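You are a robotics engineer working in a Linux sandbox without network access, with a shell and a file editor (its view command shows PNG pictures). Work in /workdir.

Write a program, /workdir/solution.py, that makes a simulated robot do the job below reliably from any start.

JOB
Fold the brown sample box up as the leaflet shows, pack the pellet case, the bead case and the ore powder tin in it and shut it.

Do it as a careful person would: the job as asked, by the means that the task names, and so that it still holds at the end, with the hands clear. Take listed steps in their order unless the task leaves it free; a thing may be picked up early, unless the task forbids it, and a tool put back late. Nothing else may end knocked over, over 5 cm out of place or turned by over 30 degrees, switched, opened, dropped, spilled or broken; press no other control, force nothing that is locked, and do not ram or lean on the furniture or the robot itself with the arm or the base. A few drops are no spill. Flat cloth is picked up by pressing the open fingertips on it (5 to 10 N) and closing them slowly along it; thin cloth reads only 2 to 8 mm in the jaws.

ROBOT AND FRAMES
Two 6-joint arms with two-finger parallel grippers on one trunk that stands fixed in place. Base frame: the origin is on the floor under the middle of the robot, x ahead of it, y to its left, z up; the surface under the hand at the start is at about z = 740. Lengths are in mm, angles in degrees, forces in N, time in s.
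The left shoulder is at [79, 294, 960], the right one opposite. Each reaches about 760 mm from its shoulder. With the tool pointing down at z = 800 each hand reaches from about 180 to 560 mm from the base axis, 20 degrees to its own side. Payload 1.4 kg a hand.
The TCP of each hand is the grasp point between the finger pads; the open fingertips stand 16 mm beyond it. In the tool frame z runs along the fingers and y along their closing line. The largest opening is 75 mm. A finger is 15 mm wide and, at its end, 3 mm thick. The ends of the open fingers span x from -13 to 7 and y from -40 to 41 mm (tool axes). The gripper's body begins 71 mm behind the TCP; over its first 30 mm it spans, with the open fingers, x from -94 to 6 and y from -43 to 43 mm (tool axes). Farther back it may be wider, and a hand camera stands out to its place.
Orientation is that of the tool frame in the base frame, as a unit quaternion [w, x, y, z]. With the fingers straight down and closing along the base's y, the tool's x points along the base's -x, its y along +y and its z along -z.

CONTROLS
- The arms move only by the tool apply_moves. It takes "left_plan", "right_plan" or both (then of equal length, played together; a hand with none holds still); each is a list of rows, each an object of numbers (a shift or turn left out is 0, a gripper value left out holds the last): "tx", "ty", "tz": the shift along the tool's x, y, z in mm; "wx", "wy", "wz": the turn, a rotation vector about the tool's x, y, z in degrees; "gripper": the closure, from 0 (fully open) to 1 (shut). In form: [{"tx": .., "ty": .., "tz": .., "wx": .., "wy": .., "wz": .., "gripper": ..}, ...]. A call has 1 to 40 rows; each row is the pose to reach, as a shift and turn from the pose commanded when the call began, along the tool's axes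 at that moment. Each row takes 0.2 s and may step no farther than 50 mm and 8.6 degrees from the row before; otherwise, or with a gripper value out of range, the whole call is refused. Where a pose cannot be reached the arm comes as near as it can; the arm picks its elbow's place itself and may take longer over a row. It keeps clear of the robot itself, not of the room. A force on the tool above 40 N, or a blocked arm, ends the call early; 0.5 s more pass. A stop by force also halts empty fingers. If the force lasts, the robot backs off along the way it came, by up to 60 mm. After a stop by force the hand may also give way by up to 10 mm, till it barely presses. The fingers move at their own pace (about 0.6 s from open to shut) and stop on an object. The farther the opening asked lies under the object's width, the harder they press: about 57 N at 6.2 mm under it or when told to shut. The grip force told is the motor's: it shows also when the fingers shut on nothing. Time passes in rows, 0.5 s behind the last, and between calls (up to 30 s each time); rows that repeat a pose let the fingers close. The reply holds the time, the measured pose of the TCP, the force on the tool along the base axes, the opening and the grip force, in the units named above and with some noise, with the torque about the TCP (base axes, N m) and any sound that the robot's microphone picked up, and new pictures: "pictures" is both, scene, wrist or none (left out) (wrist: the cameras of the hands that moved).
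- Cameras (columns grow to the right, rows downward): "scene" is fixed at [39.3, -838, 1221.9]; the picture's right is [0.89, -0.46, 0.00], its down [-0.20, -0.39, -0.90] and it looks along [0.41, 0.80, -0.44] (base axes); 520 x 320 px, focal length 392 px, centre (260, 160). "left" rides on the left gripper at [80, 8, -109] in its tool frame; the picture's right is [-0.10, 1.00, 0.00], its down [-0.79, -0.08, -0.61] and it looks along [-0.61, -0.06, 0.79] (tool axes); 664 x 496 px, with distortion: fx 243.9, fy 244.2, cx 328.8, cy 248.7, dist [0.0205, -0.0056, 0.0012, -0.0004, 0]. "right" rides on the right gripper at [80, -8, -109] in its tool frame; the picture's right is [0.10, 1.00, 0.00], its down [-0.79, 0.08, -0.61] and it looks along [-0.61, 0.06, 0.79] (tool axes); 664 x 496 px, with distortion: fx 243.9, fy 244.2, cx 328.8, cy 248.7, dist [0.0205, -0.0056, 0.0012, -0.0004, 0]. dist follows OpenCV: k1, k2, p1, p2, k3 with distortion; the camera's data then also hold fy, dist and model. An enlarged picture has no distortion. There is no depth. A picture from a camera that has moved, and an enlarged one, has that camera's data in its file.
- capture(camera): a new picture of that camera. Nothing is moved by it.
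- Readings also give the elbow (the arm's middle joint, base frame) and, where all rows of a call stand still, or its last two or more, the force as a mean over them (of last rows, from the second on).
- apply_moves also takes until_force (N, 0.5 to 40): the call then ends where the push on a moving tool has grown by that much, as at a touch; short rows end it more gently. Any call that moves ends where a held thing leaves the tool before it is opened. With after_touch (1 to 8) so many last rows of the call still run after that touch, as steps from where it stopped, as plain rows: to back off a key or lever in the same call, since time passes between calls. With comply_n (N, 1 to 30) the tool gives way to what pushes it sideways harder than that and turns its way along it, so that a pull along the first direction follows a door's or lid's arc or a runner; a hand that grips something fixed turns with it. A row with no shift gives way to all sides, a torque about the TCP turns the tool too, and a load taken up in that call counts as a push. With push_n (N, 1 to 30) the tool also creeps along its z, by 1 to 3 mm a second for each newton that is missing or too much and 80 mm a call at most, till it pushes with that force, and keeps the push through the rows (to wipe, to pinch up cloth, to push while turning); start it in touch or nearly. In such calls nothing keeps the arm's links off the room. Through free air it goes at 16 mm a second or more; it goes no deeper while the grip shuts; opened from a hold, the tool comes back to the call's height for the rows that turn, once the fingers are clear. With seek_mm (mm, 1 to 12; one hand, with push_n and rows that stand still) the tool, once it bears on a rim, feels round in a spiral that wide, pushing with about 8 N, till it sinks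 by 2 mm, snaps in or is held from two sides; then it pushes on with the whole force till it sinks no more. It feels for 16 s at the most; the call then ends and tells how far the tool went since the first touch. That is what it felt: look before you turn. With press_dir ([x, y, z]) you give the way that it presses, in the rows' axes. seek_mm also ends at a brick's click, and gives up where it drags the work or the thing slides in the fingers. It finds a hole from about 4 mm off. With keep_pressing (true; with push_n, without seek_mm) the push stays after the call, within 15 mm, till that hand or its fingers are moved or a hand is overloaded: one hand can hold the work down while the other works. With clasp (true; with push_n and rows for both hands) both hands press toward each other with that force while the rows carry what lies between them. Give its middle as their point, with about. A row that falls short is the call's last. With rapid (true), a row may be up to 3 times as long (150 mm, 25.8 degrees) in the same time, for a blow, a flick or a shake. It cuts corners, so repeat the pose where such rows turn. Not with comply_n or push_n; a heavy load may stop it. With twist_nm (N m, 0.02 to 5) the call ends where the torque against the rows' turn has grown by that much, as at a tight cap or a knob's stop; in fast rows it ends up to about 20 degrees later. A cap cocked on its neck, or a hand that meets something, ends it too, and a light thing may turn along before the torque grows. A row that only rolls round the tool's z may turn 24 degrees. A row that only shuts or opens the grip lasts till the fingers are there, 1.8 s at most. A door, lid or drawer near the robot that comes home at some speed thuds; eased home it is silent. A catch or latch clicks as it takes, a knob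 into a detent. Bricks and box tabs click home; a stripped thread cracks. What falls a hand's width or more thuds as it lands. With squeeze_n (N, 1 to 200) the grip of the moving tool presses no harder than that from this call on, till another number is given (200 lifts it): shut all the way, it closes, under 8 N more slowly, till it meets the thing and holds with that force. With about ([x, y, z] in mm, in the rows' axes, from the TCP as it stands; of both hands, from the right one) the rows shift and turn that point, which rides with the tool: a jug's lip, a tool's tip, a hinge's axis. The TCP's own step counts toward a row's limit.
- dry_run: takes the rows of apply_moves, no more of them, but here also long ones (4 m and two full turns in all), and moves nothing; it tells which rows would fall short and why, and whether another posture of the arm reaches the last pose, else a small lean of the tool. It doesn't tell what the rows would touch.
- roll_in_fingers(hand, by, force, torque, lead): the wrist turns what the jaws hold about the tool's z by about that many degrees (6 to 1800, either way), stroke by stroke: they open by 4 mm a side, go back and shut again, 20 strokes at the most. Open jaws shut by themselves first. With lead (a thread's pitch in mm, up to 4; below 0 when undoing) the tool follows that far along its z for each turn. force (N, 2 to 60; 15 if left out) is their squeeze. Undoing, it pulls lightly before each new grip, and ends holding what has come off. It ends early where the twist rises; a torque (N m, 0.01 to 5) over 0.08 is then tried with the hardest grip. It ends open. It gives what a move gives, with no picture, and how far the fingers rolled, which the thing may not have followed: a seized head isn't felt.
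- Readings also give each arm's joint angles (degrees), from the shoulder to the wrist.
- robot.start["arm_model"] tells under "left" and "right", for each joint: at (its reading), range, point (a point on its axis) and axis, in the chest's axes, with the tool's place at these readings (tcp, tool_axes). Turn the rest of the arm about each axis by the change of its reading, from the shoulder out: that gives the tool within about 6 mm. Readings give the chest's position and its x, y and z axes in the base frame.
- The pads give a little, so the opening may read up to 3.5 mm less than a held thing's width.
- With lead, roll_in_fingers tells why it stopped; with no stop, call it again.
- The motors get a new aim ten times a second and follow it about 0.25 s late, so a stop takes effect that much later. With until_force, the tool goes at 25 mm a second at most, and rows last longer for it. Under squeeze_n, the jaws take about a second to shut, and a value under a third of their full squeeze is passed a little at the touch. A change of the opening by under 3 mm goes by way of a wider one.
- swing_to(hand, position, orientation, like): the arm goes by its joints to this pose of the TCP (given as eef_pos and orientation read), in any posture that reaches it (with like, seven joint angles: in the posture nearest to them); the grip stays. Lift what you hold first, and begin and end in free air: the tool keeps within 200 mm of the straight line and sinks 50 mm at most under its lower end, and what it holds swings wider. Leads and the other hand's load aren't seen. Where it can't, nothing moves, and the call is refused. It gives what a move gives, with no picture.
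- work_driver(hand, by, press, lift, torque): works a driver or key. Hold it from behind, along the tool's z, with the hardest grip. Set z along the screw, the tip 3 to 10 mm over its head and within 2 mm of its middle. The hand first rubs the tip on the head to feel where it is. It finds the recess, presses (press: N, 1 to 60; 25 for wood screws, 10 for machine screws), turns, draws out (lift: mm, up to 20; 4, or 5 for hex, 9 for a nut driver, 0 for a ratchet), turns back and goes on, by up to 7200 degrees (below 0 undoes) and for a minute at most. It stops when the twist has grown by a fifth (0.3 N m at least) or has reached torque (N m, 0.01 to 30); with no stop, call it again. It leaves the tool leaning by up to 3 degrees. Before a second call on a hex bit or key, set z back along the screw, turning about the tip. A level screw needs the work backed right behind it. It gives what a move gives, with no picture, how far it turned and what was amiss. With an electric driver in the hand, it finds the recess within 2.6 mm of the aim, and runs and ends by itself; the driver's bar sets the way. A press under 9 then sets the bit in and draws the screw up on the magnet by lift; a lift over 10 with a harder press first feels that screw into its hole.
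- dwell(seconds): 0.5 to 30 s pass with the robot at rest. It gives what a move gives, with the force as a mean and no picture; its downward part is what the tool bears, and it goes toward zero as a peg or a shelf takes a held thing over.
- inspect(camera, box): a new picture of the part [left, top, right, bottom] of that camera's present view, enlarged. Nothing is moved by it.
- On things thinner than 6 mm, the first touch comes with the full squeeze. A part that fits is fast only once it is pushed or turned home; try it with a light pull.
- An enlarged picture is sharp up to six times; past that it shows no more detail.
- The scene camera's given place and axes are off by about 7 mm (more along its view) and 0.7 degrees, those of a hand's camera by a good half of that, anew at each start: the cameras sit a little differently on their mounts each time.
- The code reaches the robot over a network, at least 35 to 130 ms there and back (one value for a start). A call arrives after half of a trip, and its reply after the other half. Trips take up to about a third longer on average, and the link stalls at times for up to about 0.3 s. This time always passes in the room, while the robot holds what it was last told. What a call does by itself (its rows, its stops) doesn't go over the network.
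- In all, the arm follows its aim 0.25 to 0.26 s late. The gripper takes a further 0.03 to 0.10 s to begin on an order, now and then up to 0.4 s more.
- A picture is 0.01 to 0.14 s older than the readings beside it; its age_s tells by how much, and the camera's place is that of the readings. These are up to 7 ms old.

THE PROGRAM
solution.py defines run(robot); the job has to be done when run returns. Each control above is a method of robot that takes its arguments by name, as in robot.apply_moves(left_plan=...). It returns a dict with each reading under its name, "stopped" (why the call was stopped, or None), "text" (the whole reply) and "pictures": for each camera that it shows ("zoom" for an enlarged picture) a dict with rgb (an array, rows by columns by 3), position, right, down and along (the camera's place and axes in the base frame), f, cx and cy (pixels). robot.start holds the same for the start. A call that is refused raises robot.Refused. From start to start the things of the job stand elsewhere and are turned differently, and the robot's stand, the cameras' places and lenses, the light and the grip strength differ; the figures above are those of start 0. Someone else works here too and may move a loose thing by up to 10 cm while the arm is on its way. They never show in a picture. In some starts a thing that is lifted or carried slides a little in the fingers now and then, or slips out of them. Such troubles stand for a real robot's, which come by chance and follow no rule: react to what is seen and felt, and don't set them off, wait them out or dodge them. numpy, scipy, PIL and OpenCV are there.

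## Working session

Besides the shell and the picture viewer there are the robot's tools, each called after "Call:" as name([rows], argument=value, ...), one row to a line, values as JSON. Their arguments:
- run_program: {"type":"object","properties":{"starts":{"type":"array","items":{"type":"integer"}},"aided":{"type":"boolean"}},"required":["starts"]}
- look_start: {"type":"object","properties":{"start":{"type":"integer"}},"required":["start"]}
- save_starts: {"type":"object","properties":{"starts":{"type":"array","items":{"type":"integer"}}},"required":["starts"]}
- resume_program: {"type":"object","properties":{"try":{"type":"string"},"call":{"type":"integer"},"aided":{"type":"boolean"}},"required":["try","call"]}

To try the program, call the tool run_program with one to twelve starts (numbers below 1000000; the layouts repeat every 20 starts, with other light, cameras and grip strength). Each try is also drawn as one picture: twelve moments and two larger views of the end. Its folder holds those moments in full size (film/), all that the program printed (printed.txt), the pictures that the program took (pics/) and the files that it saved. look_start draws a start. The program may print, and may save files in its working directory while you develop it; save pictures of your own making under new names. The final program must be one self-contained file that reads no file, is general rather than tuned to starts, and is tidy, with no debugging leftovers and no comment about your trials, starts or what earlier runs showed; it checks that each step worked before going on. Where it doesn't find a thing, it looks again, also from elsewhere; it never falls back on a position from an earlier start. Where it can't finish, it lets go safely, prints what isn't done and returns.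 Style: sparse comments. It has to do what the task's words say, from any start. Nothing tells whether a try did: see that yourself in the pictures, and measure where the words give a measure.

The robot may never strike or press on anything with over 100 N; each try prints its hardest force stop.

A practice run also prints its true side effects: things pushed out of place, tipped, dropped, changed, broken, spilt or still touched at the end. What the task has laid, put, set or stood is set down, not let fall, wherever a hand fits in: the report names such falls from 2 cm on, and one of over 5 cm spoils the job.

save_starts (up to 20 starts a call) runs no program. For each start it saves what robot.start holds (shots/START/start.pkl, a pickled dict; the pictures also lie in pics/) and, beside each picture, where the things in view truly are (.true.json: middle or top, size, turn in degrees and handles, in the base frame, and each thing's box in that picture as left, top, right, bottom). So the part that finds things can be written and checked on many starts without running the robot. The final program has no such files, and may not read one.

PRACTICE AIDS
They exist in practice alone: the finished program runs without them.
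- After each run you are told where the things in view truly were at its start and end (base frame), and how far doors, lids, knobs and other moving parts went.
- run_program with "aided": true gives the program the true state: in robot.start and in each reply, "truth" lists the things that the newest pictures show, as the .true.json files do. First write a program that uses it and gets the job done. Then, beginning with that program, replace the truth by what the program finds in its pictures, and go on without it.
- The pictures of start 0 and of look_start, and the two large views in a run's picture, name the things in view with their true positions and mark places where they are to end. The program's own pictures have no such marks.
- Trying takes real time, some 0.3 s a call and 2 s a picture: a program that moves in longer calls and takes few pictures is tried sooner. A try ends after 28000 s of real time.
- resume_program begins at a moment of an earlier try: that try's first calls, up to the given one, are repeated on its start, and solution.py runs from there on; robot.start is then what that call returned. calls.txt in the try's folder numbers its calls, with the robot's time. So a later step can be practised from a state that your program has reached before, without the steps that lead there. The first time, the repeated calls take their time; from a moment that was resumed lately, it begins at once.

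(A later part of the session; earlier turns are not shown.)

```bash
cd /workdir; cat src/e_job.py; cat src/g_pack.py
```

```text
def aim(yaw=0.0, lean=0.0, toward=None):
    """Fingers down with the hand's body toward yaw, then leaning so that they point toward that or another heading."""
    heading = about(Z, yaw if toward is None else toward) @ X
    return about(np.cross(-Z, heading), lean) @ about(Z, yaw) @ np.diag([-1.0, 1.0, -1.0])


def over_table(x, y, height, yaw=0.0, lean=0.0, width=OPEN):
    return Way(pose(aim(yaw, lean), (x, y, TABLE + height)), width)


PARKED = {"left": over_table(340, 190, 170, -30), "right": over_table(350, -420, 225)}
# Where the hands go for a first look round: x, y, height, yaw and lean, left and right.
LOOKOUTS = [((340, 70, 200, -15, 0), (330, -220, 200, 10, 0)), ((410, 90, 150, -85, 0), (380, -330, 150, 80, 0)),
            ((440, 140, 190, -20, 12), (370, -200, 130, -60, 0)), ((330, 30, 100, -45, 0), (390, -290, 180, 0, 20))]


class Bench:
    """What the robot knows of the table and the things on it."""

    def __init__(self, robot):
        self.body = Body(robot)
        self.arms = self.body.arms
        self.calibration = Calibration(self.arms)
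        self.angles = dict.fromkeys(HINGES, 0.0)
        self.box = self.table = self.leaflet = None
        self.cases = {}

    def at(self, point, R, width=None, force=(0, 0, 0)):
        """A waypoint given in the box frame."""
        return Way(self.box @ pose(R, point), width, self.box[:3, :3] @ force)

    def go(self, hand, ways, **options):
        return self.body.move(**{hand: ways}, **options)

    def rise(self, *hands, height=80):
        ways = {hand: self.arms[hand].way for hand in hands}
        paths = {hand: [way.moved(), way.moved((TABLE + height - way.T[2, 3]) * Z)]
                 for hand, way in ways.items() if way.T[2, 3] < TABLE + height - 3}
        if paths:
            self.body.move(speed=110, **paths)

    def survey(self, stations):
        """Calibrates the arms on the flat blank, and finds it."""
        views = []
        for left, right in stations:
            self.body.swing(left=left, right=right)
            views += [self.body.look(hand) for hand in HANDS]
        blank = self.calibration.take(views)
        if blank is None:
            raise Trouble("the pictures do not agree on where the blank lies")
        self.box = blank
        return views

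    def look_round(self):
        views = self.survey([[over_table(*lookout) for lookout in pair] for pair in LOOKOUTS])
        self.table = bare_table(views)
        self.leaflet = find_leaflet(views, self.table)
        if self.leaflet is None:
            raise Trouble("the leaflet was not found")
        for name in CASES:
            self.locate(name, views)

    def look_closely(self):
        at = self.at
        self.rise(*HANDS)
        self.survey([(at((-20, 130, 80), aim(-110), OPEN), at((0, -220, 90), aim(85), OPEN)),
                     (at((10, 150, 90), aim(10, 15)), at((-20, -230, 70), aim(-10))),
                     (at((0, 190, 70), aim(0, 35, -70)), at((50, -90, 80), aim(90, 15, 20))),
                     (at((-10, 160, 100), aim(-50)), at((-60, -90, 80), aim(90, 15, 160))),
                     (at((20, 60, 70), aim(-85, 35)), at((0, -130, 80), aim(80, 35)))])

    def locate(self, name, views):
        """Finds a case in these pictures, or else in new ones from other places."""
        score, place = max((find_case(name, view) for view in views), key=lambda result: result[0])
        for lookout in ((380, 120, 170, -10), (440, 170, 190, -90), (450, 190, 170, 0, 15), (330, -20, 170, -50), (400, 90, 190, 50)):
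            if score > 0.62:
                break
            self.travel(over_table(*lookout, width=0))
            score, place = find_case(name, self.body.look("left"))
        if score <= 0.62:
            raise Trouble(f"the {name} was not found")
        self.cases[name] = place

    def short_of_leaflet(self, way):
        return way.moved(min(0, self.leaflet[0] - 110 + (way.T[2, 3] - TABLE) / 3 - way.T[0, 3]) * X)

    def travel(self, way):
        """Takes the left hand to a waypoint above the things, keeping in front of the leaflet on the way."""
        self.rise("left", height=90)
        now = self.arms["left"].way
        if apart(now.T, self.short_of_leaflet(now).T)[0] > 5:
            self.go("left", self.short_of_leaflet(now), speed=120)
        self.body.swing(left=self.short_of_leaflet(way))
        if apart(way.T, self.short_of_leaflet(way).T)[0] > 5:
            self.go("left", way, speed=120)

    def vantage(self, hand, other=False):
        if hand == "left":
            return self.at((-20, 70, 170), aim(-30), 0) if other else self.at((-10, 80, 150), aim(-85, 12), 0)
        return self.at((10, -200, 200), aim(10), 0) if other else self.at((-10, -160, 180), aim(85), 0)

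    def observe(self, hand, *hinges):
        """Measures the box's place and those hinges from where the hand is; if that fails, from elsewhere."""
        for attempt in range(3):
            if attempt:
                self.rise(hand, height=110)
                self.body.swing(**{hand: self.vantage(hand, attempt > 1)})
            box, angles, share, doubt = Sighting(self.body.look(hand)).measure(self.box, self.angles, hinges)
            if share > 0.75 and doubt < 4:
                self.box, self.angles = box, angles
                return
        raise Trouble("the box does not look as it should")

    def slide(self, goal):
        """Drags the box to the goal with the fingertips of both hands pressed on it."""
        spots = {"left": ((-15, 25 if self.angles["front"] > 5 else 150, CARD), aim(-50, 20)), "right": ((0, -215, CARD), aim(10))}
        hover, paths = {}, {}
        for hand, (point, R) in spots.items():
            first, last = (pose(R, apply(T, point)) for T in (self.box, goal))
            drag = 3.4 * unit(last[:3, 3] - first[:3, 3]) - 8 * Z
            hover[hand] = Way(first).moved(85 * Z, 0)
            paths[hand] = [Way(first), Way(first, force=-8 * Z), Way(first, force=drag), Way(last, force=drag), Way(last, force=-8 * Z)]
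        self.rise(*HANDS)
        self.body.swing(**hover)
        self.body.move(**paths)
        self.rise(*HANDS)
        self.box = goal
        self.body.swing(left=PARKED["left"], right=self.vantage("right"))
        self.observe("right")

    def settle(self, nearest, farthest, y):
        """Brings the box square to the robot, with its middle at y and within that range of x; tells if it was moved."""
        nearest = min(nearest, farthest - 14)
        goal = vec((nearest + farthest) / 2, y, 0)
        for slides in range(5):
            if (np.abs(table_place(self.box) - goal) < (goal[0] - nearest, 14, 4)).all():
                return slides > 0
            self.slide(on_table(goal))
        raise Trouble("the box does not slide into place")

    def let_go(self):
        """Takes the force off, opens the fingers a little and raises the hands."""
        for _ in range(3):
            try:
                self.body.move(hold=2, squeeze_n=200, **{hand: Way(arm.tip()) for hand, arm in self.arms.items()})
                self.body.move(hold=2, **{hand: Way(arm.way.T, min(OPEN, arm.width + 25)) for hand, arm in self.arms.items()})
                self.rise(*HANDS, height=130)
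                return
            except Trouble:
                continue


SLOTS = {"bead case": (0, -36, 0), "ore powder tin": (36, 31, 0), "pellet case": (-36, 31, 0)}
PLATFORM = vec(-200, -470, 760), vec(190, 470, 880)  # the robot's own, with the margin that it keeps


def outside_block(points, low, high):
    return np.linalg.norm(np.maximum(np.maximum(low - points, points - high), 0), axis=1)


class Packer(Folder):
    def clearance(self, way, but):
        """The least gap between a hand at a waypoint and anything but the table and one case."""
        centres, radii = way.balls()
        behind = centres - self.leaflet
        gaps = [outside_block(centres, *PLATFORM),
                np.maximum(behind @ vec(-cos(LEAFLET_LEAN), 0, sin(LEAFLET_LEAN)), np.abs(behind[:, 1]) - LEAFLET_WIDTH / 2),
                outside_block(centres, vec(0, GRID[self.table][:, 1].max() + 30, 0), vec(2000, 2000, TABLE + 50))]
        for name, place in self.cases.items():
            if name != but:
                aside = np.linalg.norm(centres[:, :2] - place[:2], axis=1) - (32 if CASES[name][2] else 26)
                gaps.append(np.maximum(aside, centres[:, 2] - TABLE - CASE_HEIGHT - CARD))
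        for bounds, T in zip(BOUNDS[1:], list(folded(self.angles).values())[1:]):
            local = apply(inverse(self.box @ T), centres)
            beyond = np.maximum((local[:, :2] @ bounds[:, :2].T + bounds[:, 2]).max(1), 0)
            gaps.append(np.hypot(beyond, local[:, 2] - CARD / 2) + 8 * (T[2, 2] > 0.99))
        return (np.min(gaps, axis=0) - radii).min()

    def over_case(self, place, height, yaw, lean, width):
        x, y = place[:2] + max(0, lean - 18) / 6 * vec(cos(yaw), sin(yaw))
        return over_table(x, y, height + CARD * self.in_box(place, 85), yaw, lean, width)

    def in_box(self, place, within):
        return np.abs(apply(inverse(self.box), (place[0], place[1], TABLE)) + 4 * Y).max() < within

    def hand_yaw(self, name, place, lean, width, lying=False):
        """The best yaw for the left hand at a case's place, or None."""
        arm = self.arms["left"]
        away = place[:2] - arm.chain.points[0][:2]
        outward = np.degrees(np.arctan2(away[1], away[0]))

        def merit(yaw):
            skew = abs((yaw - place[2] + 45) % 90 - 45) if lying and CASES[name][2] else 0
            gap = self.clearance(self.over_case(place, 6, yaw, lean, width), name)
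            return min(gap, 14) - skew / 2 - abs(yaw - outward) / 25 if gap > 0 and skew < 8 + (lean - 18) else -np.inf
        for value, yaw in sorted(((merit(yaw), yaw) for yaw in outward + np.arange(-104, 105, 4)), reverse=True):
            ways = (self.over_case(place, height, yaw, lean, width) for height in (6, 90))
            if value > -np.inf and all(arm.joints_for(way.T, np.r_[-outward, 50, 70, 60, 90, yaw - outward])[1] < 3 for way in ways):
                return yaw
        return None

    def plan_carry(self, name, spots):
        """The first of the spots to which the case can be taken: the spot, the hand's lean and its yaws here and there."""
        for lean in (18, 30, 38, 44):
            here = self.hand_yaw(name, self.cases[name], lean, OPEN, lying=True)
            for spot in spots if here is not None else ():
                there = self.hand_yaw(name, spot, lean, 64)
                if there is not None:
                    return spot, lean, here, there
        return None

    def carry(self, name, spots):
        """Takes a case to one of the spots and sets it down."""
        for _ in range(4):
            plan, expected = self.plan_carry(name, spots), self.cases[name]
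            if plan is None:
                raise Trouble(f"the hand does not get at the {name}")
            spot, lean, here, there = plan
            self.travel(self.over_case(expected, 90, here, lean, OPEN))
            self.locate(name, [self.body.look("left")])
            still_there = apart(self.arms["left"].way.T, self.over_case(expected, 90, here, lean, OPEN).T)[0] < 6
            if still_there and np.linalg.norm((self.cases[name] - expected)[:2]) < 10:
                break
        else:
            raise Trouble(f"the {name} keeps moving")
        place = self.cases[name]
        self.go("left", [self.over_case(place, height, here, lean, OPEN) for height in (35, 6)])
        self.go("left", self.arms["left"].way.moved(width=0), hold=3, squeeze_n=30)
        self.check_grip("left", name, 42, 71)
        ends = [self.over_case(end, 0, yaw, lean, 0) for end, yaw in ((place, here), (spot, there))]
        corners = [way.T[:2, 3] for way in (ends[0], *map(self.short_of_leaflet, ends), ends[1])]
        covered = np.r_[0, np.cumsum(np.linalg.norm(np.diff(corners, axis=0), axis=1) + 1e-3)]
        route = []
        for share in np.linspace(0, 1, int(max(covered[-1] / 36, abs(there - here) / 10)) + 2):
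            x, y = (np.interp(share * covered[-1], covered, values) for values in np.transpose(corners))
            route.append(over_table(x, y, 76 if self.in_box((x, y), 185) else 34, here + share * (there - here), lean, 0))
        self.go("left", route, speed=95)
        self.check_grip("left", name, 42, 71)
        down = self.over_case(spot, 5, there, lean, 0)
        self.go("left", [down.moved(12 * Z), down.moved(5 * Z), down.moved(force=-2 * Z)], hold=1)
        opened = down.moved(2 * Z, min(OPEN, self.arms["left"].width + 14))
        self.go("left", [opened, opened, opened.moved(90 * Z)])
        self.locate(name, [self.body.look("left")])

    def free_spots(self, name, farthest):
        """Places on the bare table within that reach of the left arm, the nearest to the case first."""
        spots = GRID[::3, ::3][ndimage.distance_transform_edt(self.table)[::3, ::3] * CELL > 38]
        away = np.linalg.norm((spots - self.arms["left"].chain.points[0])[:, :2], axis=1)
        free = (away > 230) & (away < farthest)
        for place in self.cases.values():
            free &= np.linalg.norm(spots[:, :2] - place[:2], axis=1) > 76
        cost = np.linalg.norm(spots[:, :2] - self.cases[name][:2], axis=1) + 3 * np.maximum(away - 520, 0)
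        return [spots[k] for k in cost.argsort() if free[k]]

    def clear_room(self):
        """Moves aside the cases that lie where the blank is to be folded, and draws the blank there."""
        nearest, farthest, y = self.place("far side")
        goal = on_table(((nearest + farthest) / 2, y, 0))

        def in_the_way(place, margin=0):
            def gap(box):
                return -cv2.pointPolygonTest(np.float32(OUTLINE), apply(inverse(box), (place[0], place[1], TABLE))[:2], True)
            u, v = place[:2] - goal[:2, 3]
            swept = min(gap(blend(self.box, goal, share)) for share in (0.25, 0.5, 0.75))
            return swept < 30 + margin or gap(goal) < 52 + margin or (abs(u - 20) < 75 + margin and v < 292 + margin)
        for name in 2 * list(CASES):
            if in_the_way(self.cases[name]):
                self.carry(name, [spot for spot in self.free_spots(name, 640) if spot[1] > y and not in_the_way(spot, 8)][:30])
        self.travel(PARKED["left"])
        self.settle(nearest, farthest, y)

    def pack(self):
        for name in 3 * list(SLOTS):
            if not self.in_box(self.cases[name], 47):
                if self.plan_carry(name, [apply(self.box, SLOTS[name])]) is None:
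                    self.carry(name, [spot for spot in self.free_spots(name, 500) if not self.in_box(spot, 160)][:30])
                self.carry(name, [apply(self.box, SLOTS[name])])
                self.travel(self.vantage("left"))
                self.observe("left")
        view = self.body.look("left")
        for name in CASES:
            self.locate(name, [view])
            if not self.in_box(self.cases[name], 47):
                raise Trouble(f"the {name} does not lie in the box")


def run(robot):
    job = Packer(robot)
    steps = {"finding the things": job.look_round, "making room": job.clear_room, "measuring the blank": job.look_closely,
             "raising the sides": job.raise_sides, "folding the ears in": job.fold_ears, "locking the front wall": job.fold_front,
             "raising the wings and flap": job.raise_lid_rim, "raising the back wall": job.raise_back,
             "packing the cases": job.pack, "shutting the lid": job.shut_lid}
    for done, (title, step) in enumerate(steps.items()):
        for _ in range(4):
            try:
                step()
                break
            except (Trouble, robot.Refused) as trouble:
                print(f"While {title}: {trouble}.")
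                job.let_go()
        else:
            print("Not done:", ", ".join(list(steps)[done:]))
            return
    print("The box is folded, packed and shut.")
```

```bash
cd /workdir; cat src/f_fold.py
```

```text
def cos(degrees):
    return np.cos(np.radians(degrees))


def sin(degrees):
    return np.sin(np.radians(degrees))


BLANK_Y, BOX_Y = -135.0, -96.0  # where both hands reach the box, before and after its front is up
EAR_REST = {"back": 76, "front": 64}


class Jaws:
    """Waypoints for a hand that closes across a crease, given by the place of its inner fingertip."""

    def __init__(self, job, hand, name, along=0.0, lean=0.0):
        self.frame = job.box @ flat_crease(name) @ pose(p=(0, along, -CARD / 2))
        outward = self.frame[:3, 3] - job.arms[hand].chain.points[0]
        yaw = 90 * np.sign((job.box[:3, 1] if "wing" in name else outward) @ self.frame[:3, 1])
        self.R = aim(yaw, lean)

    def at(self, inside, height, tilt, span, width=None, press=0.0, share=1.0, pull=0.0):
        """share: 1 if the inner finger alone bears the press, 0 if both bear it alike."""
        lean = about(Y, -tilt)
        half = lean @ X * span / 2
        T = self.frame @ pose(lean @ self.R, vec(-inside, 0, height) + half)
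        force = self.frame[:3, :3] @ (pull, 0, -press)
        return Way(T, width, force, np.cross(force, self.frame[:3, :3] @ half * share / 1000))


class Folder(Bench):
    def place(self, step):
        """The range of x, and the y, where the box has to lie for a step."""
        nearest, farthest, room, y = {
            "far side": (345, 412, 158, BLANK_Y), "near side": (362, 425, 130, BLANK_Y), "ears": (355, 412, 152, BLANK_Y),
            "flap": (350, 425, 130, BOX_Y), "far wing": (345, 425, 148, BOX_Y), "near wing": (378, 430, 105, BOX_Y),
            "back": (375, 415, 105, BOX_Y)}[step]
        return max(nearest, min(385, np.percentile(GRID[self.table][:, 0], 1) + 75)), min(farthest, self.leaflet[0] - room), y

    def straddle(self, name, inside, tilt):
        """Sets the open right hand down across a crease, its inner finger just touching the card."""
        jaws = Jaws(self, "right", name)
        self.go("right", [jaws.at(inside, self.edge(name)[1] + 18, tilt, 74, 74), jaws.at(inside, 13, tilt, 74)])
        self.go("right", jaws.at(inside, CARD, tilt, 74, press=1), speed=14)
        return jaws

    def edge(self, name):
        """How far a panel's free edge lies outside its crease, and how high."""
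        length = (np.subtract(PANELS[name][3], PANELS[name][1]) @ PANELS[name][2]).max()
        return length * cos(self.angles[name]), length * sin(self.angles[name])

    def prise(self, name):
        """Bends a panel up: its edge sticks to the outer pad while the hand tilts and the inner finger skids toward it."""
        out, up = self.edge(name)
        length, bite = np.hypot(out, up), min(up + 1, 42)
        inside = min(69 - out, 20)
        level = -3 if up < 8 else -1
        jaws = self.straddle(name, inside, level)

        def stage(tilt, span, press):
            spot = np.linspace(-30, length - bite, 200)  # the inner fingertip's way along the card, from the crease
            before, beyond = np.maximum(-spot, 0), np.maximum(spot, 0)
            lead = np.degrees(np.arcsin(np.minimum((before * sin(tilt) + bite) / (length - beyond), 1)))
            k = np.abs(before * cos(tilt) + (length - beyond) * cos(lead) - span).argmin()
            turned = tilt + lead[k]
            return jaws.at(before[k] - beyond[k] * cos(turned), CARD + beyond[k] * sin(turned), tilt, span, span, press, pull=-press / 6)
        pinch = [jaws.at(inside, CARD, level, inside + out, 0, press, pull=pull) for press, pull in [(4, 0)] * 3 + [(15, -3)]]
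        self.go("right", pinch, squeeze_n=5)
        span = self.arms["right"].width
        ways = [stage(tilt, span + share * (min(out, span) - span), press)
                for tilt, share, press in ((2, 0.0, 17), (12, 0.1, 17), (22, 0.3, 17), (32, 0.6, 15), (42, 0.8, 11))]
        for way in ways:
            way.width = 0
        self.go("right", ways, speed=40, squeeze_n=12)
        if bite < 19:
            return self.go("right", [jaws.at(10, CARD + 2, 42, 74, 74), jaws.at(10, CARD + 4, 42, 74), jaws.at(inside, 70, 0, 74)], speed=80)
        span = self.arms["right"].width
        bite = max(bite, min(np.sqrt(max(0, length ** 2 - (span + 4) ** 2)), 42))
        ways = [stage(42, span, 6) for span in np.linspace(span, 0, max(2, int(span / 4.5) + 1))[1:]]
        self.go("right", ways[0])
        bent = stage(47, 0, 6)
        bent.moment -= 0.2 * jaws.frame[:3, 1]
        self.go("right", ways + [bent], speed=80, squeeze_n=200)
        self.go("right", [stage(20, 0, 4), stage(-10, 0, 3)], speed=70)
        self.go("right", [Way(stage(-10, 0, 0).T, 40)] * 2 + [jaws.at(inside, 70, 0, 74, 74)], speed=80)

    def curl(self, name, angle):
        """Folds an upright panel over toward the inner finger, which holds the box down."""
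        inside, tilt = min(68 - self.edge(name)[0], 52), 28
        jaws = self.straddle(name, inside, 2)
        least = (inside * sin(angle) + CARD / 2) / sin(angle - tilt)
        ways = [jaws.at(inside, CARD, min(tilt, 5 * k), span, span, press=19) for k, span in enumerate(np.linspace(74, least, 13))]
        self.go("right", ways, squeeze_n=50, hold=1)
        self.go("right", ways[-3::-2] + [jaws.at(inside, CARD, 0, 74), jaws.at(inside - 10, 70, 0, 74)], speed=80)

    def stand_up(self, name, least, place):
        """Works a side, wing or flap until it rests at that angle or more."""
        for _ in range(9):
            self.rise("right", height=68)
            jaws = Jaws(self, "right", name)
            above = jaws.at(70, 125, 0, 0, 0)
            self.body.swing(right=above.moved(above.T[:3, 0] * (75 if "side" in name else 20)))
            self.observe("right", name)
            if self.angles[name] >= least:
                return
            if self.settle(*place):
                continue
            if self.angles[name] < 55:
                self.prise(name)
            else:
                self.curl(name, 172)
        raise Trouble(f"the {name} does not stay up")

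    def raise_sides(self):
        self.stand_up("far side", 58, self.place("far side"))
        self.stand_up("near side", 58, self.place("near side"))

    def hold_side(self, hand, side, v, slant=6):
        """Clamps a side between the pads and presses it on the table, the hand leaning back from the box's middle."""
        u = SIDES[side]
        R = about(Y, slant * u) @ aim(-90 * np.sign(v), 45)
        loose, held = 85 + 17 * (slant > 0), 84.5 + 24 * sin(slant)
        self.body.swing(**{hand: self.at((u * loose, v, 75), R, 52)})
        self.go(hand, self.at((u * loose, v, 24), R), speed=80)
        self.go(hand, [self.at((u * (loose + held) / 2, v, 24), R, 0), self.at((u * held, v, 24), R)], hold=1, squeeze_n=200)
        self.check_grip(hand, f"{side} side")
        self.go(hand, self.at((u * held, v, 24), R, force=-12 * Z))

    def check_grip(self, hand, what, least=1.0, most=5.0):
        if not least < self.arms[hand].width < most:
            self.go(hand, self.arms[hand].way, hold=2)
        if not least < self.arms[hand].width < most:
            raise Trouble(f"the {hand} hand does not hold the {what}")

    def release_side(self, hand, side):
        way = self.arms[hand].way
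        self.go(hand, [way.moved(), way.moved(self.box[:3, :3] @ (SIDES[side] * 14, 0, 5), 52)], hold=1)
        self.rise(hand)

    def fold_ear(self, hand, side, end, angle):
        name, u, v = f"{side} {end} ear", SIDES[side], ENDS[end]
        R = aim(-90 * v, 42)

        def behind(turned, gap=5.0, up=0.0, push=0.0):
            T = folded({**self.angles, name: turned})[name]
            return self.at(apply(T, (u * 112, v * 130, CARD / 2 - gap)) + up * Z, R, 0, push * T[:3, 2])
        self.angles[side + " side"] = 84.0
        self.observe(hand, name)
        for _ in range(3):
            first = self.angles[name]
            self.go(hand, [behind(first, 18, 55), behind(first, 18)], speed=100)
            self.go(hand, [behind(turned, push=turned / 110) for turned in np.linspace(first, angle, 11)], speed=55)
            self.go(hand, [behind(angle - 35), behind(angle - 70, 12), behind(angle - 70, 12, 50)], speed=80)
            self.observe(hand, name)
            if self.angles[name] >= EAR_REST[end]:
                return
        raise Trouble(f"the {name} does not stay in")

    def fold_ears(self):
        self.settle(*self.place("ears"))
        for end, holder, pusher, v, angle in (("back", "left", "right", 55, 168), ("front", "right", "left", -30, 145)):
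            self.rise(*HANDS)
            self.body.swing(**{pusher: self.at((0, ENDS[end] * 150, 85), aim(-90 * ENDS[end], 42), 0)})
            for side in ("near", "far"):
                if self.angles[f"{side} {end} ear"] < EAR_REST[end] - 3:
                    self.hold_side(holder, side, v)
                    self.fold_ear(pusher, side, end, angle)
                    self.release_side(holder, side)
                    self.observe(pusher, side + " side")

    def raise_front(self):
        """The right hand tips the box so that the left can grip the inner wall, crease it and pull the front wall up by it."""
        jaws = Jaws(self, "left", "front", along=-12, lean=16)
        held = self.arms["right"].way

        def pushing(front, top, span, push):
            inner = front + top
            out, up = 53.3 * cos(front) + 40 * cos(inner) + 2 * sin(inner), 53.3 * sin(front) + 40 * sin(inner) - 2 * cos(inner)
            return jaws.at(-out, up + CARD / 2, min(inner - 90, 0), -span, span, -push * cos(inner), pull=-push * sin(inner))
        self.rise("left", height=95)
        self.body.swing(left=jaws.at(-140, 70, -45, -50, 50))
        self.body.move(left=jaws.at(-140, 13, -45, -50), right=held.moved(30 * Z), speed=80)
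        self.body.move(left=jaws.at(-95, 13, -45, -50), right=held.moved(52 * Z))
        self.body.move(left=jaws.at(-86, 33, -45, -50, press=-1, pull=-1), right=held.moved(25 * Z))
        upright = self.box @ hinge((84.4, 0, CARD / 2), Y, -6) @ inverse(self.box) @ held.T
        self.go("right", [held.moved(), Way(upright, force=held.force)])
        closing = [jaws.at(-93 * cos(front), 93 * sin(front), -45, -span, span, press=-1, pull=-1)
                   for front, span in ((26, 40), (31, 30), (36, 20), (41, 10), (44, 0))]
        self.go("left", closing, hold=2, squeeze_n=200)
        self.check_grip("left", "inner wall")
        self.go("left", [pushing(front, 8, 0, 1.7) for front in (50, 63, 76, 88)])
        self.go("left", [pushing(90, top, min(30, top), 3.5) for top in (12, 24, 36, 48, 60, 70)])
        self.go("left", [pushing(88, 55, 30, 1), pushing(65, 42, 30, 0), pushing(42, 25, 30, 0)])
        self.rise("left", height=115)
        self.angles.update(front=40.0, top=25.0, inner=1.0)

    def roll_over(self):
        """One finger rolls the inner wall over the ears; the other holds the near side upright, then backs the front wall."""
        def at(front, rolled, u, lean, tilt, swivel, span, push, hold=0.0):
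            top = min(rolled, 90)
            tip = apply(folded({"front": front, "top": top, "inner": rolled - top})["inner"], (u, 188, -1)) - 5 * cos(swivel) * Y
            R = about(Z, -swivel) @ about(Y, -tilt)
            force = push * vec(0, -sin(front + rolled), cos(front + rolled))
            way = self.at(tip - R @ X * span / 2, R @ aim(-90, lean), span, force + hold * X)
            way.moment = self.box[:3, :3] @ np.cross(R @ X * span / 2000, force)
            return way
        first = at(35, 22, -42, 45, 15, 0, 74, 0)
        raising = [(45, 28, -42, 45, 20, 0, 74, 0), (68, 38, -42, 36, 23, 0, 74, 1.5), (90, 52, -42, 26, 23, 0, 74, 2.5),
                   (90, 64, -42, 22, 24, 0, 74, 3)]
        rolling = [(90, 72, -28, 18, 26, 0, 64, 3.2, 3), (90, 88, -28, 12, 16, 0, 60, 3.5, 2.5), (90, 108, -28, 6, 4, 0, 60, 4.5, 2.5),
                   (90, 122, -30, 4, 0, 8, 74, 4.5), (90, 126, -30, 2, 0, 45, 74, 4.5), (90, 130, -30, 0, 0, 80, 60, 4.5),
                   (90, 140, -30, 0, 0, 80, 36, 4), (90, 160, -30, 0, 0, 80, 23, 0)]
        self.body.swing(left=first.moved(50 * Z))
        self.go("left", first, speed=100)
        self.go("left", [at(*stage) for stage in raising], speed=80)
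        for stage in rolling:
            self.go("left", at(*stage), speed=70)
        pinch = at(90, 172, -30, 0, 0, 80, 14, 0).moved(4 * Z, 0)
        self.go("left", pinch, hold=4, squeeze_n=200)
        self.go("left", pinch.moved(force=-16 * Z), hold=2, squeeze_n=8)
        self.go("left", [pinch, pinch.moved(width=20), pinch.moved(width=40)], hold=1)
        self.rise("left", height=100)
        self.angles.update(front=89.5, top=80.0, inner=99.5)
        self.angles.update({name: 89.0 for name in HINGES if "side" in name or "front ear" in name})

    def fold_front(self):
        self.settle(*self.place("ears"))
        self.hold_side("right", "far", -30)
        self.angles["far side"] = 84.0
        self.observe("left")
        self.raise_front()
        held, shift = self.arms["right"].way, (BOX_Y - self.box[1, 3]) * Y
        self.go("right", [held.moved(), held.moved(shift), held.moved(shift, force=held.force)])
        self.box = pose(p=shift) @ self.box
        self.angles["far side"] = 89.0
        self.body.swing(left=self.vantage("left"))
        self.observe("left", "front", "top")
        self.roll_over()
        self.release_side("right", "far")
        self.body.swing(left=self.vantage("left"))
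        self.observe("left", "front")
        if self.angles["front"] < 82:
            raise Trouble("the inner wall has not locked")

    def raise_lid_rim(self):
        self.body.swing(left=PARKED["left"])
        for name in ("flap", "far wing", "near wing"):
            self.stand_up(name, 80, self.place(name))

    def raise_back(self):
        """Lifts the lid by its flap until the back wall stands against the sides."""
        self.settle(*self.place("back"))
        self.hold_side("left", "near", 35, slant=-1)
        self.observe("right")
        jaws, flap = Jaws(self, "right", "flap", along=-10, lean=26), self.angles["flap"]

        def holding(back, width=None, out=0.0):
            bent = min(flap, 142 - back)
            frames = folded({"back": back * 0.87, "lid": back * 0.13, "flap": bent})
            _, v, z = apply(frames["flap"], (0, -336 - out, CARD / 2))
            return jaws.at(v + 310, z, back + bent - 90, 0, width, pull=-back / 100)
        self.body.swing(right=holding(0, 36, 55))
        self.go("right", [holding(0), holding(0, 0)], hold=2, squeeze_n=200)
        self.check_grip("right", "flap")
        self.go("right", [holding(back) for back in range(9, 100, 10)], speed=90)
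        self.go("right", [holding(back) for back in (80, 70, 55)] + [holding(55, 50)] * 2 + [holding(50, 50, 50)], speed=90)
        self.body.swing(right=PARKED["right"])
        self.release_side("left", "near")
        self.body.swing(left=self.vantage("left"))
        self.observe("left", "back")
        if self.angles["back"] < 17:
            raise Trouble("the back wall has not come up")

    def shut_lid(self):
        """The right hand pushes the lid over; the left holds the front wall, then backs it, then tucks the flap in."""
        jaws = Jaws(self, "left", "front", along=-30)

        def behind(turned, gap=4.0, push=0.0):
            T = folded({"back": min(turned, 90), "lid": max(turned - 90, 0)})["lid"]
            R = aim(-20, np.interp(turned, (40, 90, 180), (62, 52, 42)), 70)
            return self.at(apply(T, (20, np.interp(turned, (20, 60, 180), (-298, -285, -280)), -gap)), R, 0, push * T[:3, 2])

        def tucking(lid, flap):
            _, v, z = apply(folded({"back": 90, "lid": lid, "flap": flap})["flap"], (0, -337, -1))
            return jaws.at(89.3 - v, z, -50, 0, 0, pull=-1.6)
        self.body.swing(left=jaws.at(23, 90, 0, 40, 40))
        self.go("left", [jaws.at(23, 39, 0, 40), jaws.at(3, 39, 0, 0, 0)], hold=2, squeeze_n=200)
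        self.check_grip("left", "front wall", 5, 13)
        self.go("left", jaws.at(3, 39, 0, 0, press=6))
        first = self.angles["back"]
        start = behind(first, 25).moved(-45 * self.box[:3, 1])
        self.body.swing(right=start.moved(100 * Z))
        self.go("right", [start, behind(first, 25)])
        self.go("right", [behind(turned, 6, 0.8) for turned in np.linspace(first, 108, 9)], speed=90)
        self.go("left", [jaws.at(3, 39, 0, 0), jaws.at(-2, 42, -5, -18, 18), jaws.at(-2, 44, -20, -28, 28),
                         jaws.at(-2, 46, -45, -28, pull=-0.7)])
        self.go("right", [behind(turned, push=1.2) for turned in (120, 132, 145)])
        self.go("left", [jaws.at(-12, 50, -45, -28), jaws.at(-12, 82, -50, 0, 0)])
        self.go("right", behind(160, push=1.2))
        self.go("left", tucking(71, 110))
        self.body.move(left=tucking(78, 108), right=behind(170, push=1.5), speed=30)
        self.go("left", jaws.at(-30, 80, -50, 0))
        self.go("right", [behind(180, 2, 2), behind(180, 2, 5)])
        self.go("right", [behind(180, 2), behind(172, 2), behind(150, 2)], speed=40)
        self.angles.update(back=90.0, lid=91.0)
        self.body.swing(left=self.vantage("left"), right=PARKED["right"])
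        self.observe("left", "lid")
        if self.angles["lid"] < 86:
            raise Trouble("the lid is not shut")
```

```bash
cd /workdir; cat exp/dev.py; cat tools/pre.py tools/lib.py tools/mk.sh tools/out.sh tools/mont.py tools/vlib.py tools/v6.py
```

```text
import pickle, json, time, builtins, os, traceback, glob
np.set_printoptions(precision=1, suppress=True, linewidth=220)
def log(*a, file='out.txt'):
    for name in {file, 'all.txt'}:
        with open(name, 'a') as f: builtins.print(*a, file=f)
def print(*a): builtins.print(*a); log('PRINT', *a)
NAMES = {n: n.replace('far', 'left').replace('near', 'right').replace('wing', 'lid wing') for n in HINGES}
NAMES.update(front='front wall', top='wall top', inner='inner wall', back='back wall', flap='lid flap')
def short(n): return n if ' ' not in n else ''.join(w[0] for w in n.split()).upper()
def truth(r):
    t = r.get('truth') or []
    t = t['things'] if isinstance(t, dict) else t
    return {x['name'].replace('brown sample box ', '').replace('brown sample ', ''): x for x in t}
class Spy:
    def __init__(self, robot, n=0):
        self._r, self.n, self.start, self.Refused, self.truth, self.last, self.fresh = robot, n, robot.start, robot.Refused, truth(robot.start), robot.start, {}
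    def __getattr__(self, name):
        if name.startswith('_'): raise AttributeError(name)
        def call(**kw):
            r = getattr(self._r, name)(**kw)
            self.n += 1
            if 'time_s' in r:
                self.last = r
                other = [l for l in r['text'].split('\n') if not l.startswith(('left_', 'right_', 'chest', 'time_s', 'stops so far', 'stopped in')) and 'joints allow' not in l]
                if other or r['stopped']: log(f'   #{self.n} {caller()} >>', (r['stopped'] or '')[:120], str(other)[:200])
            if r.get('pictures'):
                self.fresh = truth(r); self.truth.update(self.fresh)
            return r
        return call
def plain(o, memo):
    if isinstance(o, dict): return {k: plain(v, memo) for k, v in o.items() if k not in ('rgb', 'soft', 'robot', 'heard')}
    if isinstance(o, (list, tuple)): return type(o)(plain(v, memo) for v in o)
    if type(o).__name__ in globals() and hasattr(o, '__dict__'):
        if id(o) not in memo:
            memo[id(o)] = d = {'__c': type(o).__name__}
            d['d'] = plain(o.__dict__, memo)
        return memo[id(o)]
    return o
def rich(o, memo):
    if isinstance(o, dict) and '__c' in o:
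        if id(o) not in memo:
            memo[id(o)] = x = object.__new__(globals()[o['__c']]); x.__dict__.update(rich(o['d'], memo))
        return memo[id(o)]
    if isinstance(o, dict): return {k: rich(v, memo) for k, v in o.items()}
    if isinstance(o, (list, tuple)): return type(o)(rich(v, memo) for v in o)
    return o
def loads(path): return rich(pickle.load(open(path, 'rb')), {})
def mark(job): pickle.dump(plain(job, {}), open(f'state_{job.body.robot.n}.pkl', 'wb'))
def arm_balls(self, q, width):
    T, points, axes = self.chain.forward(q)
    c, r = Way(T @ TIP, width).balls()
    roll = apply(T, (-44, 0, -166))
    forearm = points[3] + np.linspace(0, 1, 8)[:, None] * (points[2] - points[3])
    return np.vstack([c, roll + 1.4 * (points[4] - roll), forearm]), np.r_[r, 42, np.full(8, 40)]
def arm_push(self):
    T, points, axes = self.chain.forward(self.q)
    levers = np.cross(axes, (T @ TIP)[:3, 3] - points) / 1000
    return np.linalg.lstsq(levers / (STIFFNESS * FRICTION)[:, None], (self.sent - self.q) / FRICTION, rcond=None)[0]
SKIP = {'call', 'caller', 'play', 'dev_play', 'move', 'go', 'swing', 'log', 'dev_observe', 'dev_measure', 'observe', 'dev_look', 'look', 'peek', '<lambda>', 'wrapped'}
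def caller():
    f = [f for f in traceback.extract_stack() if f.name not in SKIP][-1]
    return f'{f.name}:{f.lineno}'
def state(spy, only=None):
    t = spy.fresh; b = t.get('box', {})
    return (f'box {b["centre"][0]:.0f},{b["centre"][1]:.0f},{(b["yaw"] + 360) % 360 - 180:.0f} t{b["tilt"]} ' if b else '') + ' '.join(f'{short(n)}={t[k]["now"]:.0f}' for n, k in NAMES.items() if k in t and abs(t[k]['now']) > 0.9 and (only is None or n in only))
def peek(job, cam):
    spy = job.body.robot; spy.capture(camera=cam); log(f'   #{spy.n} {caller()} PEEK', state(spy)); mark(job)
PEEK, JOB, FROM, UNTIL = {}, [], None, None
def install():
    play, measure, look, locate, init, take, leaflet = Body.play, Sighting.measure, Body.look, Bench.locate, Bench.__init__, Calibration.solve, find_leaflet
    def dev_play(self, rows, **o):
        try: return play(self, rows, **o)
        finally:
            job = JOB[0]; c = caller()
            for h in rows if job.box is not None else ():
                a = self.arms[h]; Bi = inverse(job.box); T = Bi @ a.tip(); W = Bi @ a.way.T
                log(f'#{self.robot.n} t{self.robot.last["time_s"]:.0f}', c, h[0], T[:3, 3], 'e', T[:3, 3] - W[:3, 3], f'r{apart(T, W)[1]:.0f} F', (Bi[:3, :3] @ arm_push(a)).round(), f'w {a.width} g {a.grip_force:.0f}', file='all.txt')
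            if c.split(':')[0] in PEEK: peek(job, PEEK[c.split(':')[0]])
    def dev_look(self, hand):
        v = look(self, hand); spy = self.robot; job = JOB[0]
        v.rec = dict(view=plain(v, {}), rgb=cv2.imencode('.png', np.uint8(np.clip(v.rgb + 0.5, 0, 255)))[1], hand=hand, box=job.box, angles=dict(job.angles), hinges=None, truth=dict(spy.truth), fresh=list(spy.fresh), where=caller())
        pickle.dump(v.rec, open(f'obs_{spy.n}.pkl', 'wb')); LAST[:] = [v.rec]; del v.rec
        return v
    LAST = []
    def dev_measure(self, box, angles, hinges):
        r = B, A, share, doubt = measure(self, box, angles, hinges); spy = JOB[0].body.robot; b = spy.fresh.get('box')
        LAST[0]['hinges'] = hinges; pickle.dump(LAST[0], open(f'obs_{spy.n}.pkl', 'wb'))
        err = table_place(B) - vec(*b['centre'][:2], (b['yaw'] + 360) % 360 - 180) if b else ''
        T = {n: spy.fresh[k]['now'] for n, k in NAMES.items() if k in spy.fresh}
        log(f'#{spy.n} t{spy.last["time_s"]:.0f} {caller()} {self.view.hand[0]}', table_place(B), 'e', err, f'tilt{b["tilt"]}' if b and b['tilt'] else '', f's{share:.2f} d{doubt:.1f}',
            *[f'{short(n)}={A[n]:.0f}' + (f'({T[n]:.0f})' if n in T else '') for n in HINGES if n in hinges or abs(T.get(n, A[n]) - A[n]) > 6])
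        return r
    def dev_locate(self, name, views):
        locate(self, name, views); t = self.body.robot.truth.get(name)
        log(f'#{self.body.robot.n} t{self.body.robot.last["time_s"]:.0f}', name, self.cases[name], 'e', self.cases[name][:2] - t['centre'][:2] if t else '', 'uv', apply(inverse(self.box), (*self.cases[name][:2], TABLE))[:2]); mark(self)
    def dev_solve(self, *a):
        t0 = time.process_time(); r = take(self, *a); log('calib', r[1][-1], 'miss', r[2], f'{time.process_time() - t0:.0f}s'); return r
    def dev_init(self, robot):
        if FROM:
            self.__dict__.update(loads(glob.glob(f'/workdir/runs/{FROM[0]}*/state_{FROM[1]}.pkl')[0]).__dict__); self.body.robot = Spy(robot, FROM[1]); self.body.heard = ''
        else: init(self, Spy(robot))
        JOB[:] = [self]
    observe = Bench.observe
    def dev_observe(self, *a, **k):
        r = observe(self, *a, **k); mark(self); return r
    Body.play, Sighting.measure, Body.look, Bench.locate, Bench.__init__, Calibration.solve, Bench.observe = dev_play, dev_measure, dev_look, dev_locate, dev_init, dev_solve, dev_observe
    order = STEPS
    def wrap(name):
        f = getattr(Packer, name)
        def wrapped(self):
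            if FROM and order.index(name) < order.index(FROM[2]) or UNTIL and order.index(name) > order.index(UNTIL): return
            mark(self); log(f'== {name} #{self.body.robot.n} t{self.body.robot.last["time_s"]:.0f} {time.strftime("%T")}', self.leaflet if name == 'clear_room' else '')
            try: return f(self)
            except Trouble:
                FAILS.append(name)
                if len(FAILS) > MAXFAIL:
                    log(traceback.format_exc()[-160:]); peek(self, 'scene'); raise Enough
                raise
        setattr(Packer, name, wrapped)
    for name in order: wrap(name)
class Enough(Exception): pass
STEPS = 'look_round clear_room look_closely raise_sides fold_ears fold_front raise_lid_rim raise_back pack shut_lid'.split()
FAILS, MAXFAIL = [], 3
real_run = run
def run(robot):
    install()
    try: real_run(robot)
    except Enough: return
    except Exception: log(traceback.format_exc()[-1500:]); return
    peek(JOB[0], 'scene'); log('END', time.strftime('%T'))
# kinematic rehearsal of the whole job: python3 tools/pre.py layouts [first step] [last step] [x y yaw]
import sys
exec(open('/workdir/tools/lib.py').read())
LAY=pickle.load(open('/workdir/tools/layouts.pkl','rb')); worst={}
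def where(): return '>'.join(f'{f.name}:{f.lineno}' for f in traceback.extract_stack() if ('/e_job' in f.filename or '/f_' in f.filename or '/g_' in f.filename) and f.name not in('go','run'))
def note(kind,v):
    k=(where(),kind); worst[k]=min(worst.get(k,1e9),round(float(v)))
class Fake:
    Refused=ValueError
    def __init__(s,st): s.start=st; s.t=0; s.n=0
    def apply_moves(s,**kw):
        A=J.arms; plans={h:kw[h+'_plan'] for h in HANDS if h+'_plan' in kw}; n=len(list(plans.values())[0]); s.t+=0.2*n+0.65; s.n+=1
        for k in range(n):
            for h,p in plans.items(): Q[h]=ROWS[h].pop(0); W[h]=75*(1-p[k]['gripper'])
            B=[arm_balls(A[h],Q[h],W[h]) for h in HANDS]
            g=gap_arms(*B),min(map(gap_platform,B)),min(gap_leaflet(b,L['leaflet']) for b in B),min((outside_block(b[0],vec(0,L['left']+40,0),vec(2e3,2e3,785))-b[1]).min() for b in B)
            for kind,v,lim in zip(('arms','platform','leaflet','tray'),g,(15,22,8,5)):
                if v<lim: note(kind,v)
            if SWING:
                for h in plans:
                    c,r=Way(A[h].chain.forward(Q[h])[0]@TIP,W[h]).balls(); d=[c[:,2]-TABLE-18]
                    for bd,T in zip(BOUNDS,folded(J.angles).values()):
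                        l=apply(inverse(J.box@T),c); d.append(np.hypot(np.maximum((l[:,:2]@bd[:,:2].T+bd[:,2]).max(1),0),l[:,2]))
                    v=(np.min(d,0)-r).min()
                    if v<8: note('swing-box',v)
        r=dict(stopped=None,text='')
        for h in HANDS: r.update({h+'_joint angles':np.insert(A[h].wanted,2,0),h+'_width':W[h] or 50,h+'_grasp_force':20})
        return r
_cmd=Arm.command; ROWS={h:[] for h in HANDS}; SWING=[]
def cmd(a,q,way):
    ROWS[a.hand].append(q+a.bend(q,np.zeros(6),a.errors)); c=_cmd(a,q,way)
    v=gap_platform(arm_balls(a,c,way.width))
    if v<20: note('cmd-platform',v)
    return c
Arm.command=cmd
_sw=Body.swing
def sw(s,**k):
    SWING.append(1)
    try: return _sw(s,**k)
    finally: SWING.pop()
Body.swing=sw
_jf=Arm.joints_for
def jf(a,T,near):
    q,m=_jf(a,T,near)
    if m>2 and sys._getframe(1).f_code.co_name=='move': note('miss',-m)
    return q,m
Arm.joints_for=jf
Body.look=lambda s,h: PICS.append(1)
def observe(j,hand,*hinges,**k):
    PICS.append(1); f=sys._getframe(1).f_code.co_name
    for n in hinges:
        k=seen[n]=seen.get(n,-1)+1
        if f=='stand_up': j.angles[n]=(0,10,20,33,70,88)[min(k,5)]
        elif n.endswith(' ear'): j.angles[n]=0 if k==0 else 87 if 'back' in n else 76
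        elif 'side' in n: j.angles[n]=71
        elif n=='back' and f=='raise_back': j.angles[n]=25
Bench.observe=observe
Folder.check_grip=lambda *a,**k:None
Calibration.take=lambda s,v:J.box
def locate(j,name,views):
    w=j.arms['left'].way
    if name not in j.cases: j.cases[name]=L['cases'][name]
    elif w.width==64: j.cases[name]=vec(*w.T[:2,3],np.degrees(np.arctan2(w.T[1,1],w.T[0,1]))); print('   ',name,'->',j.cases[name],'lean',round(np.degrees(np.arccos(-w.T[2,2]))))
Bench.locate=locate
bare_table=lambda v:(GRID[...,0]>=L['front'])&(GRID[...,0]<L['front']+495)&(GRID[...,1]<=L['left'])&(GRID[...,1]>L['left']-880)&~((GRID[...,0]>L['leaflet'][0])&(np.abs(GRID[...,1]-L['leaflet'][1])<210))&np.all([np.linalg.norm(GRID[...,:2]-c[:2],axis=2)>27 for c in L['cases'].values()],0)
find_leaflet=lambda *a:L['leaflet']
a=sys.argv[1:]; steps=STEPS[STEPS.index(a[1]) if len(a)>1 else 0:STEPS.index(a[2])+1 if len(a)>2 else None]
for s in eval(f'[{a[0]}]'):
    L=LAY[s]; R=Fake(start(s)); J=Packer(R); J.box=on_table(L['box']); Q={h:J.arms[h].q for h in HANDS}; W={h:75 for h in HANDS}; seen={}; PICS=[]; worst.clear()
    for h in HANDS: ROWS[h].clear()
    print('layout',s,L['leaflet'],L['front'],L['left']); times=[]
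    for name in STEPS[:STEPS.index(steps[-1])+1]:
        if name==steps[0]:
            worst.clear()
            if len(a)>3: J.box=on_table(vec(*map(float,a[3:6]))); J.settle=lambda *a:False
        try: getattr(J,name)(); times.append(round(R.t))
        except Trouble as e: print('  TROUBLE',name,e,[f'{f.name}:{f.lineno}' for f in traceback.extract_tb(e.__traceback__)][1:-1])
    print('   t',times,'calls',R.n,'pics',len(PICS))
    for k,v in worst.items(): print('   ',*k,v)
import glob
for f in sorted(glob.glob('/workdir/src/*.py'))+['/workdir/exp/dev.py']: exec(compile(open(f).read(),f,'exec'))
print=builtins.print
def start(s): return pickle.load(open(f'/workdir/shots/{s}/start.pkl','rb'))
def things(s):
    th={}
    for c in ['scene','right','left']:
        for t in json.load(open(f'/workdir/shots/{s}/pics/000_{c}.true.json'))['things']: th[t['name'].replace('brown sample ','')]=t
    return th
log=print
def gap_arms(a,b):
    return (np.linalg.norm(a[0][:,None]-b[0][None],axis=2)-a[1][:,None]-b[1][None]).min()
def gap_platform(a):
    return (outside_block(a[0],vec(-200,-440,790),vec(160,440,850))-a[1]).min()
def gap_leaflet(a,L):
    b=a[0]-L
    return (np.maximum(b@vec(-cos(25),0,sin(25)),np.abs(b[:,1])-210)-a[1]).min()
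#!/bin/bash
cd /workdir; cat src/*.py exp/dev.py exp/$1.py > solution.py; python3 -m py_compile solution.py; date +%T
#!/bin/bash
cd /workdir; d=$(ls -d runs/* | sort | tail -1); echo $d $(date +%T); cat $d/out.txt; rm -f pics/m.png; n=$(ls $d/pics/*${1:-zoom}.png 2>/dev/null| wc -l); [ $n -gt 0 ] && python3 tools/mont.py pics/m.png ${2:-4} $(ls $d/pics/*${1:-zoom}.png | tail -${3:-16}); true
import sys
from PIL import Image, ImageDraw
out=sys.argv[1]; cols=int(sys.argv[2]); fs=sys.argv[3:]
ims=[Image.open(f).convert('RGB') for f in fs]
w=max(i.size[0] for i in ims); h=max(i.size[1] for i in ims)
rows=(len(ims)+cols-1)//cols
W=Image.new('RGB',(w*cols,h*rows))
for k,(i,f) in enumerate(zip(ims,fs)):
    ImageDraw.Draw(i).text((3,3),'/'.join(f.split('/')[-3:]),fill=(255,255,0))
    W.paste(i,((k%cols)*w,(k//cols)*h))
W.thumbnail((1600,1600)); W.save(out)
exec(open('/workdir/tools/lib.py').read())
def wb(v):
    v.rgb=np.float32(v.rgb); g=v.rgb[-96:-6,260:400].mean((0,1))+1; v.rgb*=g[1]/g; v.soft=cv2.GaussianBlur(v.rgb,(0,0),0.9); return v
def obs(key):
    run,n=key.split('/'); r=pickle.load(open(glob.glob(f'/workdir/runs/{run}*/obs_{n}.pkl')[0],'rb'))
    r['view']=rich(r['view'],{}); wb(r['view']); b=r['truth']['box']; off=r.get('off',(4.3,-2.3))
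    r['tbox']=on_table(vec(b['centre'][0]+off[0],b['centre'][1]+off[1],b['yaw']+180))
    r['tang']=dict(r['angles']); r['tang'].update({n:r['truth'][t]['now'] for n,t in NAMES.items() if t in r['truth']}); r['key']=key
    return r
def allobs(pat='*'): return [f'{f[14:17]}/{f.split("_")[-1][:-4]}' for f in sorted(glob.glob(f'/workdir/runs/{pat}/obs_*.pkl'),key=lambda f:(f[:17],int(f.split("_")[-1][:-4])))]
def overlay(view,box,ang,label='',gamma=0.6,lines=True):
    im=(255*np.clip(view.rgb/255.,0,1)**gamma).astype(np.uint8).copy()
    for n,p in PANELS.items() if lines else ():
        c=np.array(p[3]); pts=np.vstack([np.linspace(a,b,6) for a,b in zip(c,np.roll(c,-1,0))])
        px=view.project(apply(box@folded(ang)[n],np.c_[pts,np.full(len(pts),CARD/2)]))
        for a,b in zip(px,px[1:]):
            if min(a.min(),b.min())>-500: cv2.line(im,tuple((a*16).astype(int)),tuple((b*16).astype(int)),(0,255,255),1,cv2.LINE_AA,4)
    cv2.putText(im,label,(4,16),0,0.55,(255,255,0),1,cv2.LINE_AA); return im
def sheet(ims,cols=3,name='pics/v.png',scale=1):
    ims=ims+[np.zeros_like(ims[0])]*(-len(ims)%cols)
    im=np.vstack([np.hstack(ims[i:i+cols]) for i in range(0,len(ims),cols)])
    cv2.imwrite('/workdir/'+name,cv2.resize(im,None,fx=scale,fy=scale,interpolation=cv2.INTER_AREA)[...,::-1])
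exec(open('/workdir/tools/vlib.py').read())
out={}
for s in range(20):
    th=things(s); st=start(s); b=th['box']; P=vec(*b['centre'][:2],(b['yaw']+360)%360-180); TB=on_table(P)
    V=[View(st['pictures'][h],Arm(st,h)) for h in HANDS]; B=search_blank(V); good=[]
    for v in V:
        r=camera_over_blank(v,inverse(B)@v.pose) or camera_over_blank(v,inverse(search_blank([v]))@v.pose)
        if r: v.pose=TB@r[0]; good.append(v)
    T=bare_table(good); L=find_leaflet(good,T); g=GRID[T]
    front,left=np.percentile(g[:,0],0.3),g[:,1].max()
    print(s,len(good),L,front,left)
    out[s]=dict(box=P,leaflet=L if L is not None else vec(front+350,left-440,740),front=front,left=left,cases={n:vec(*th[n]['centre'][:2],th[n]['yaw']) for n in CASES})
pickle.dump(out,open('/workdir/tools/layouts.pkl','wb'))
```

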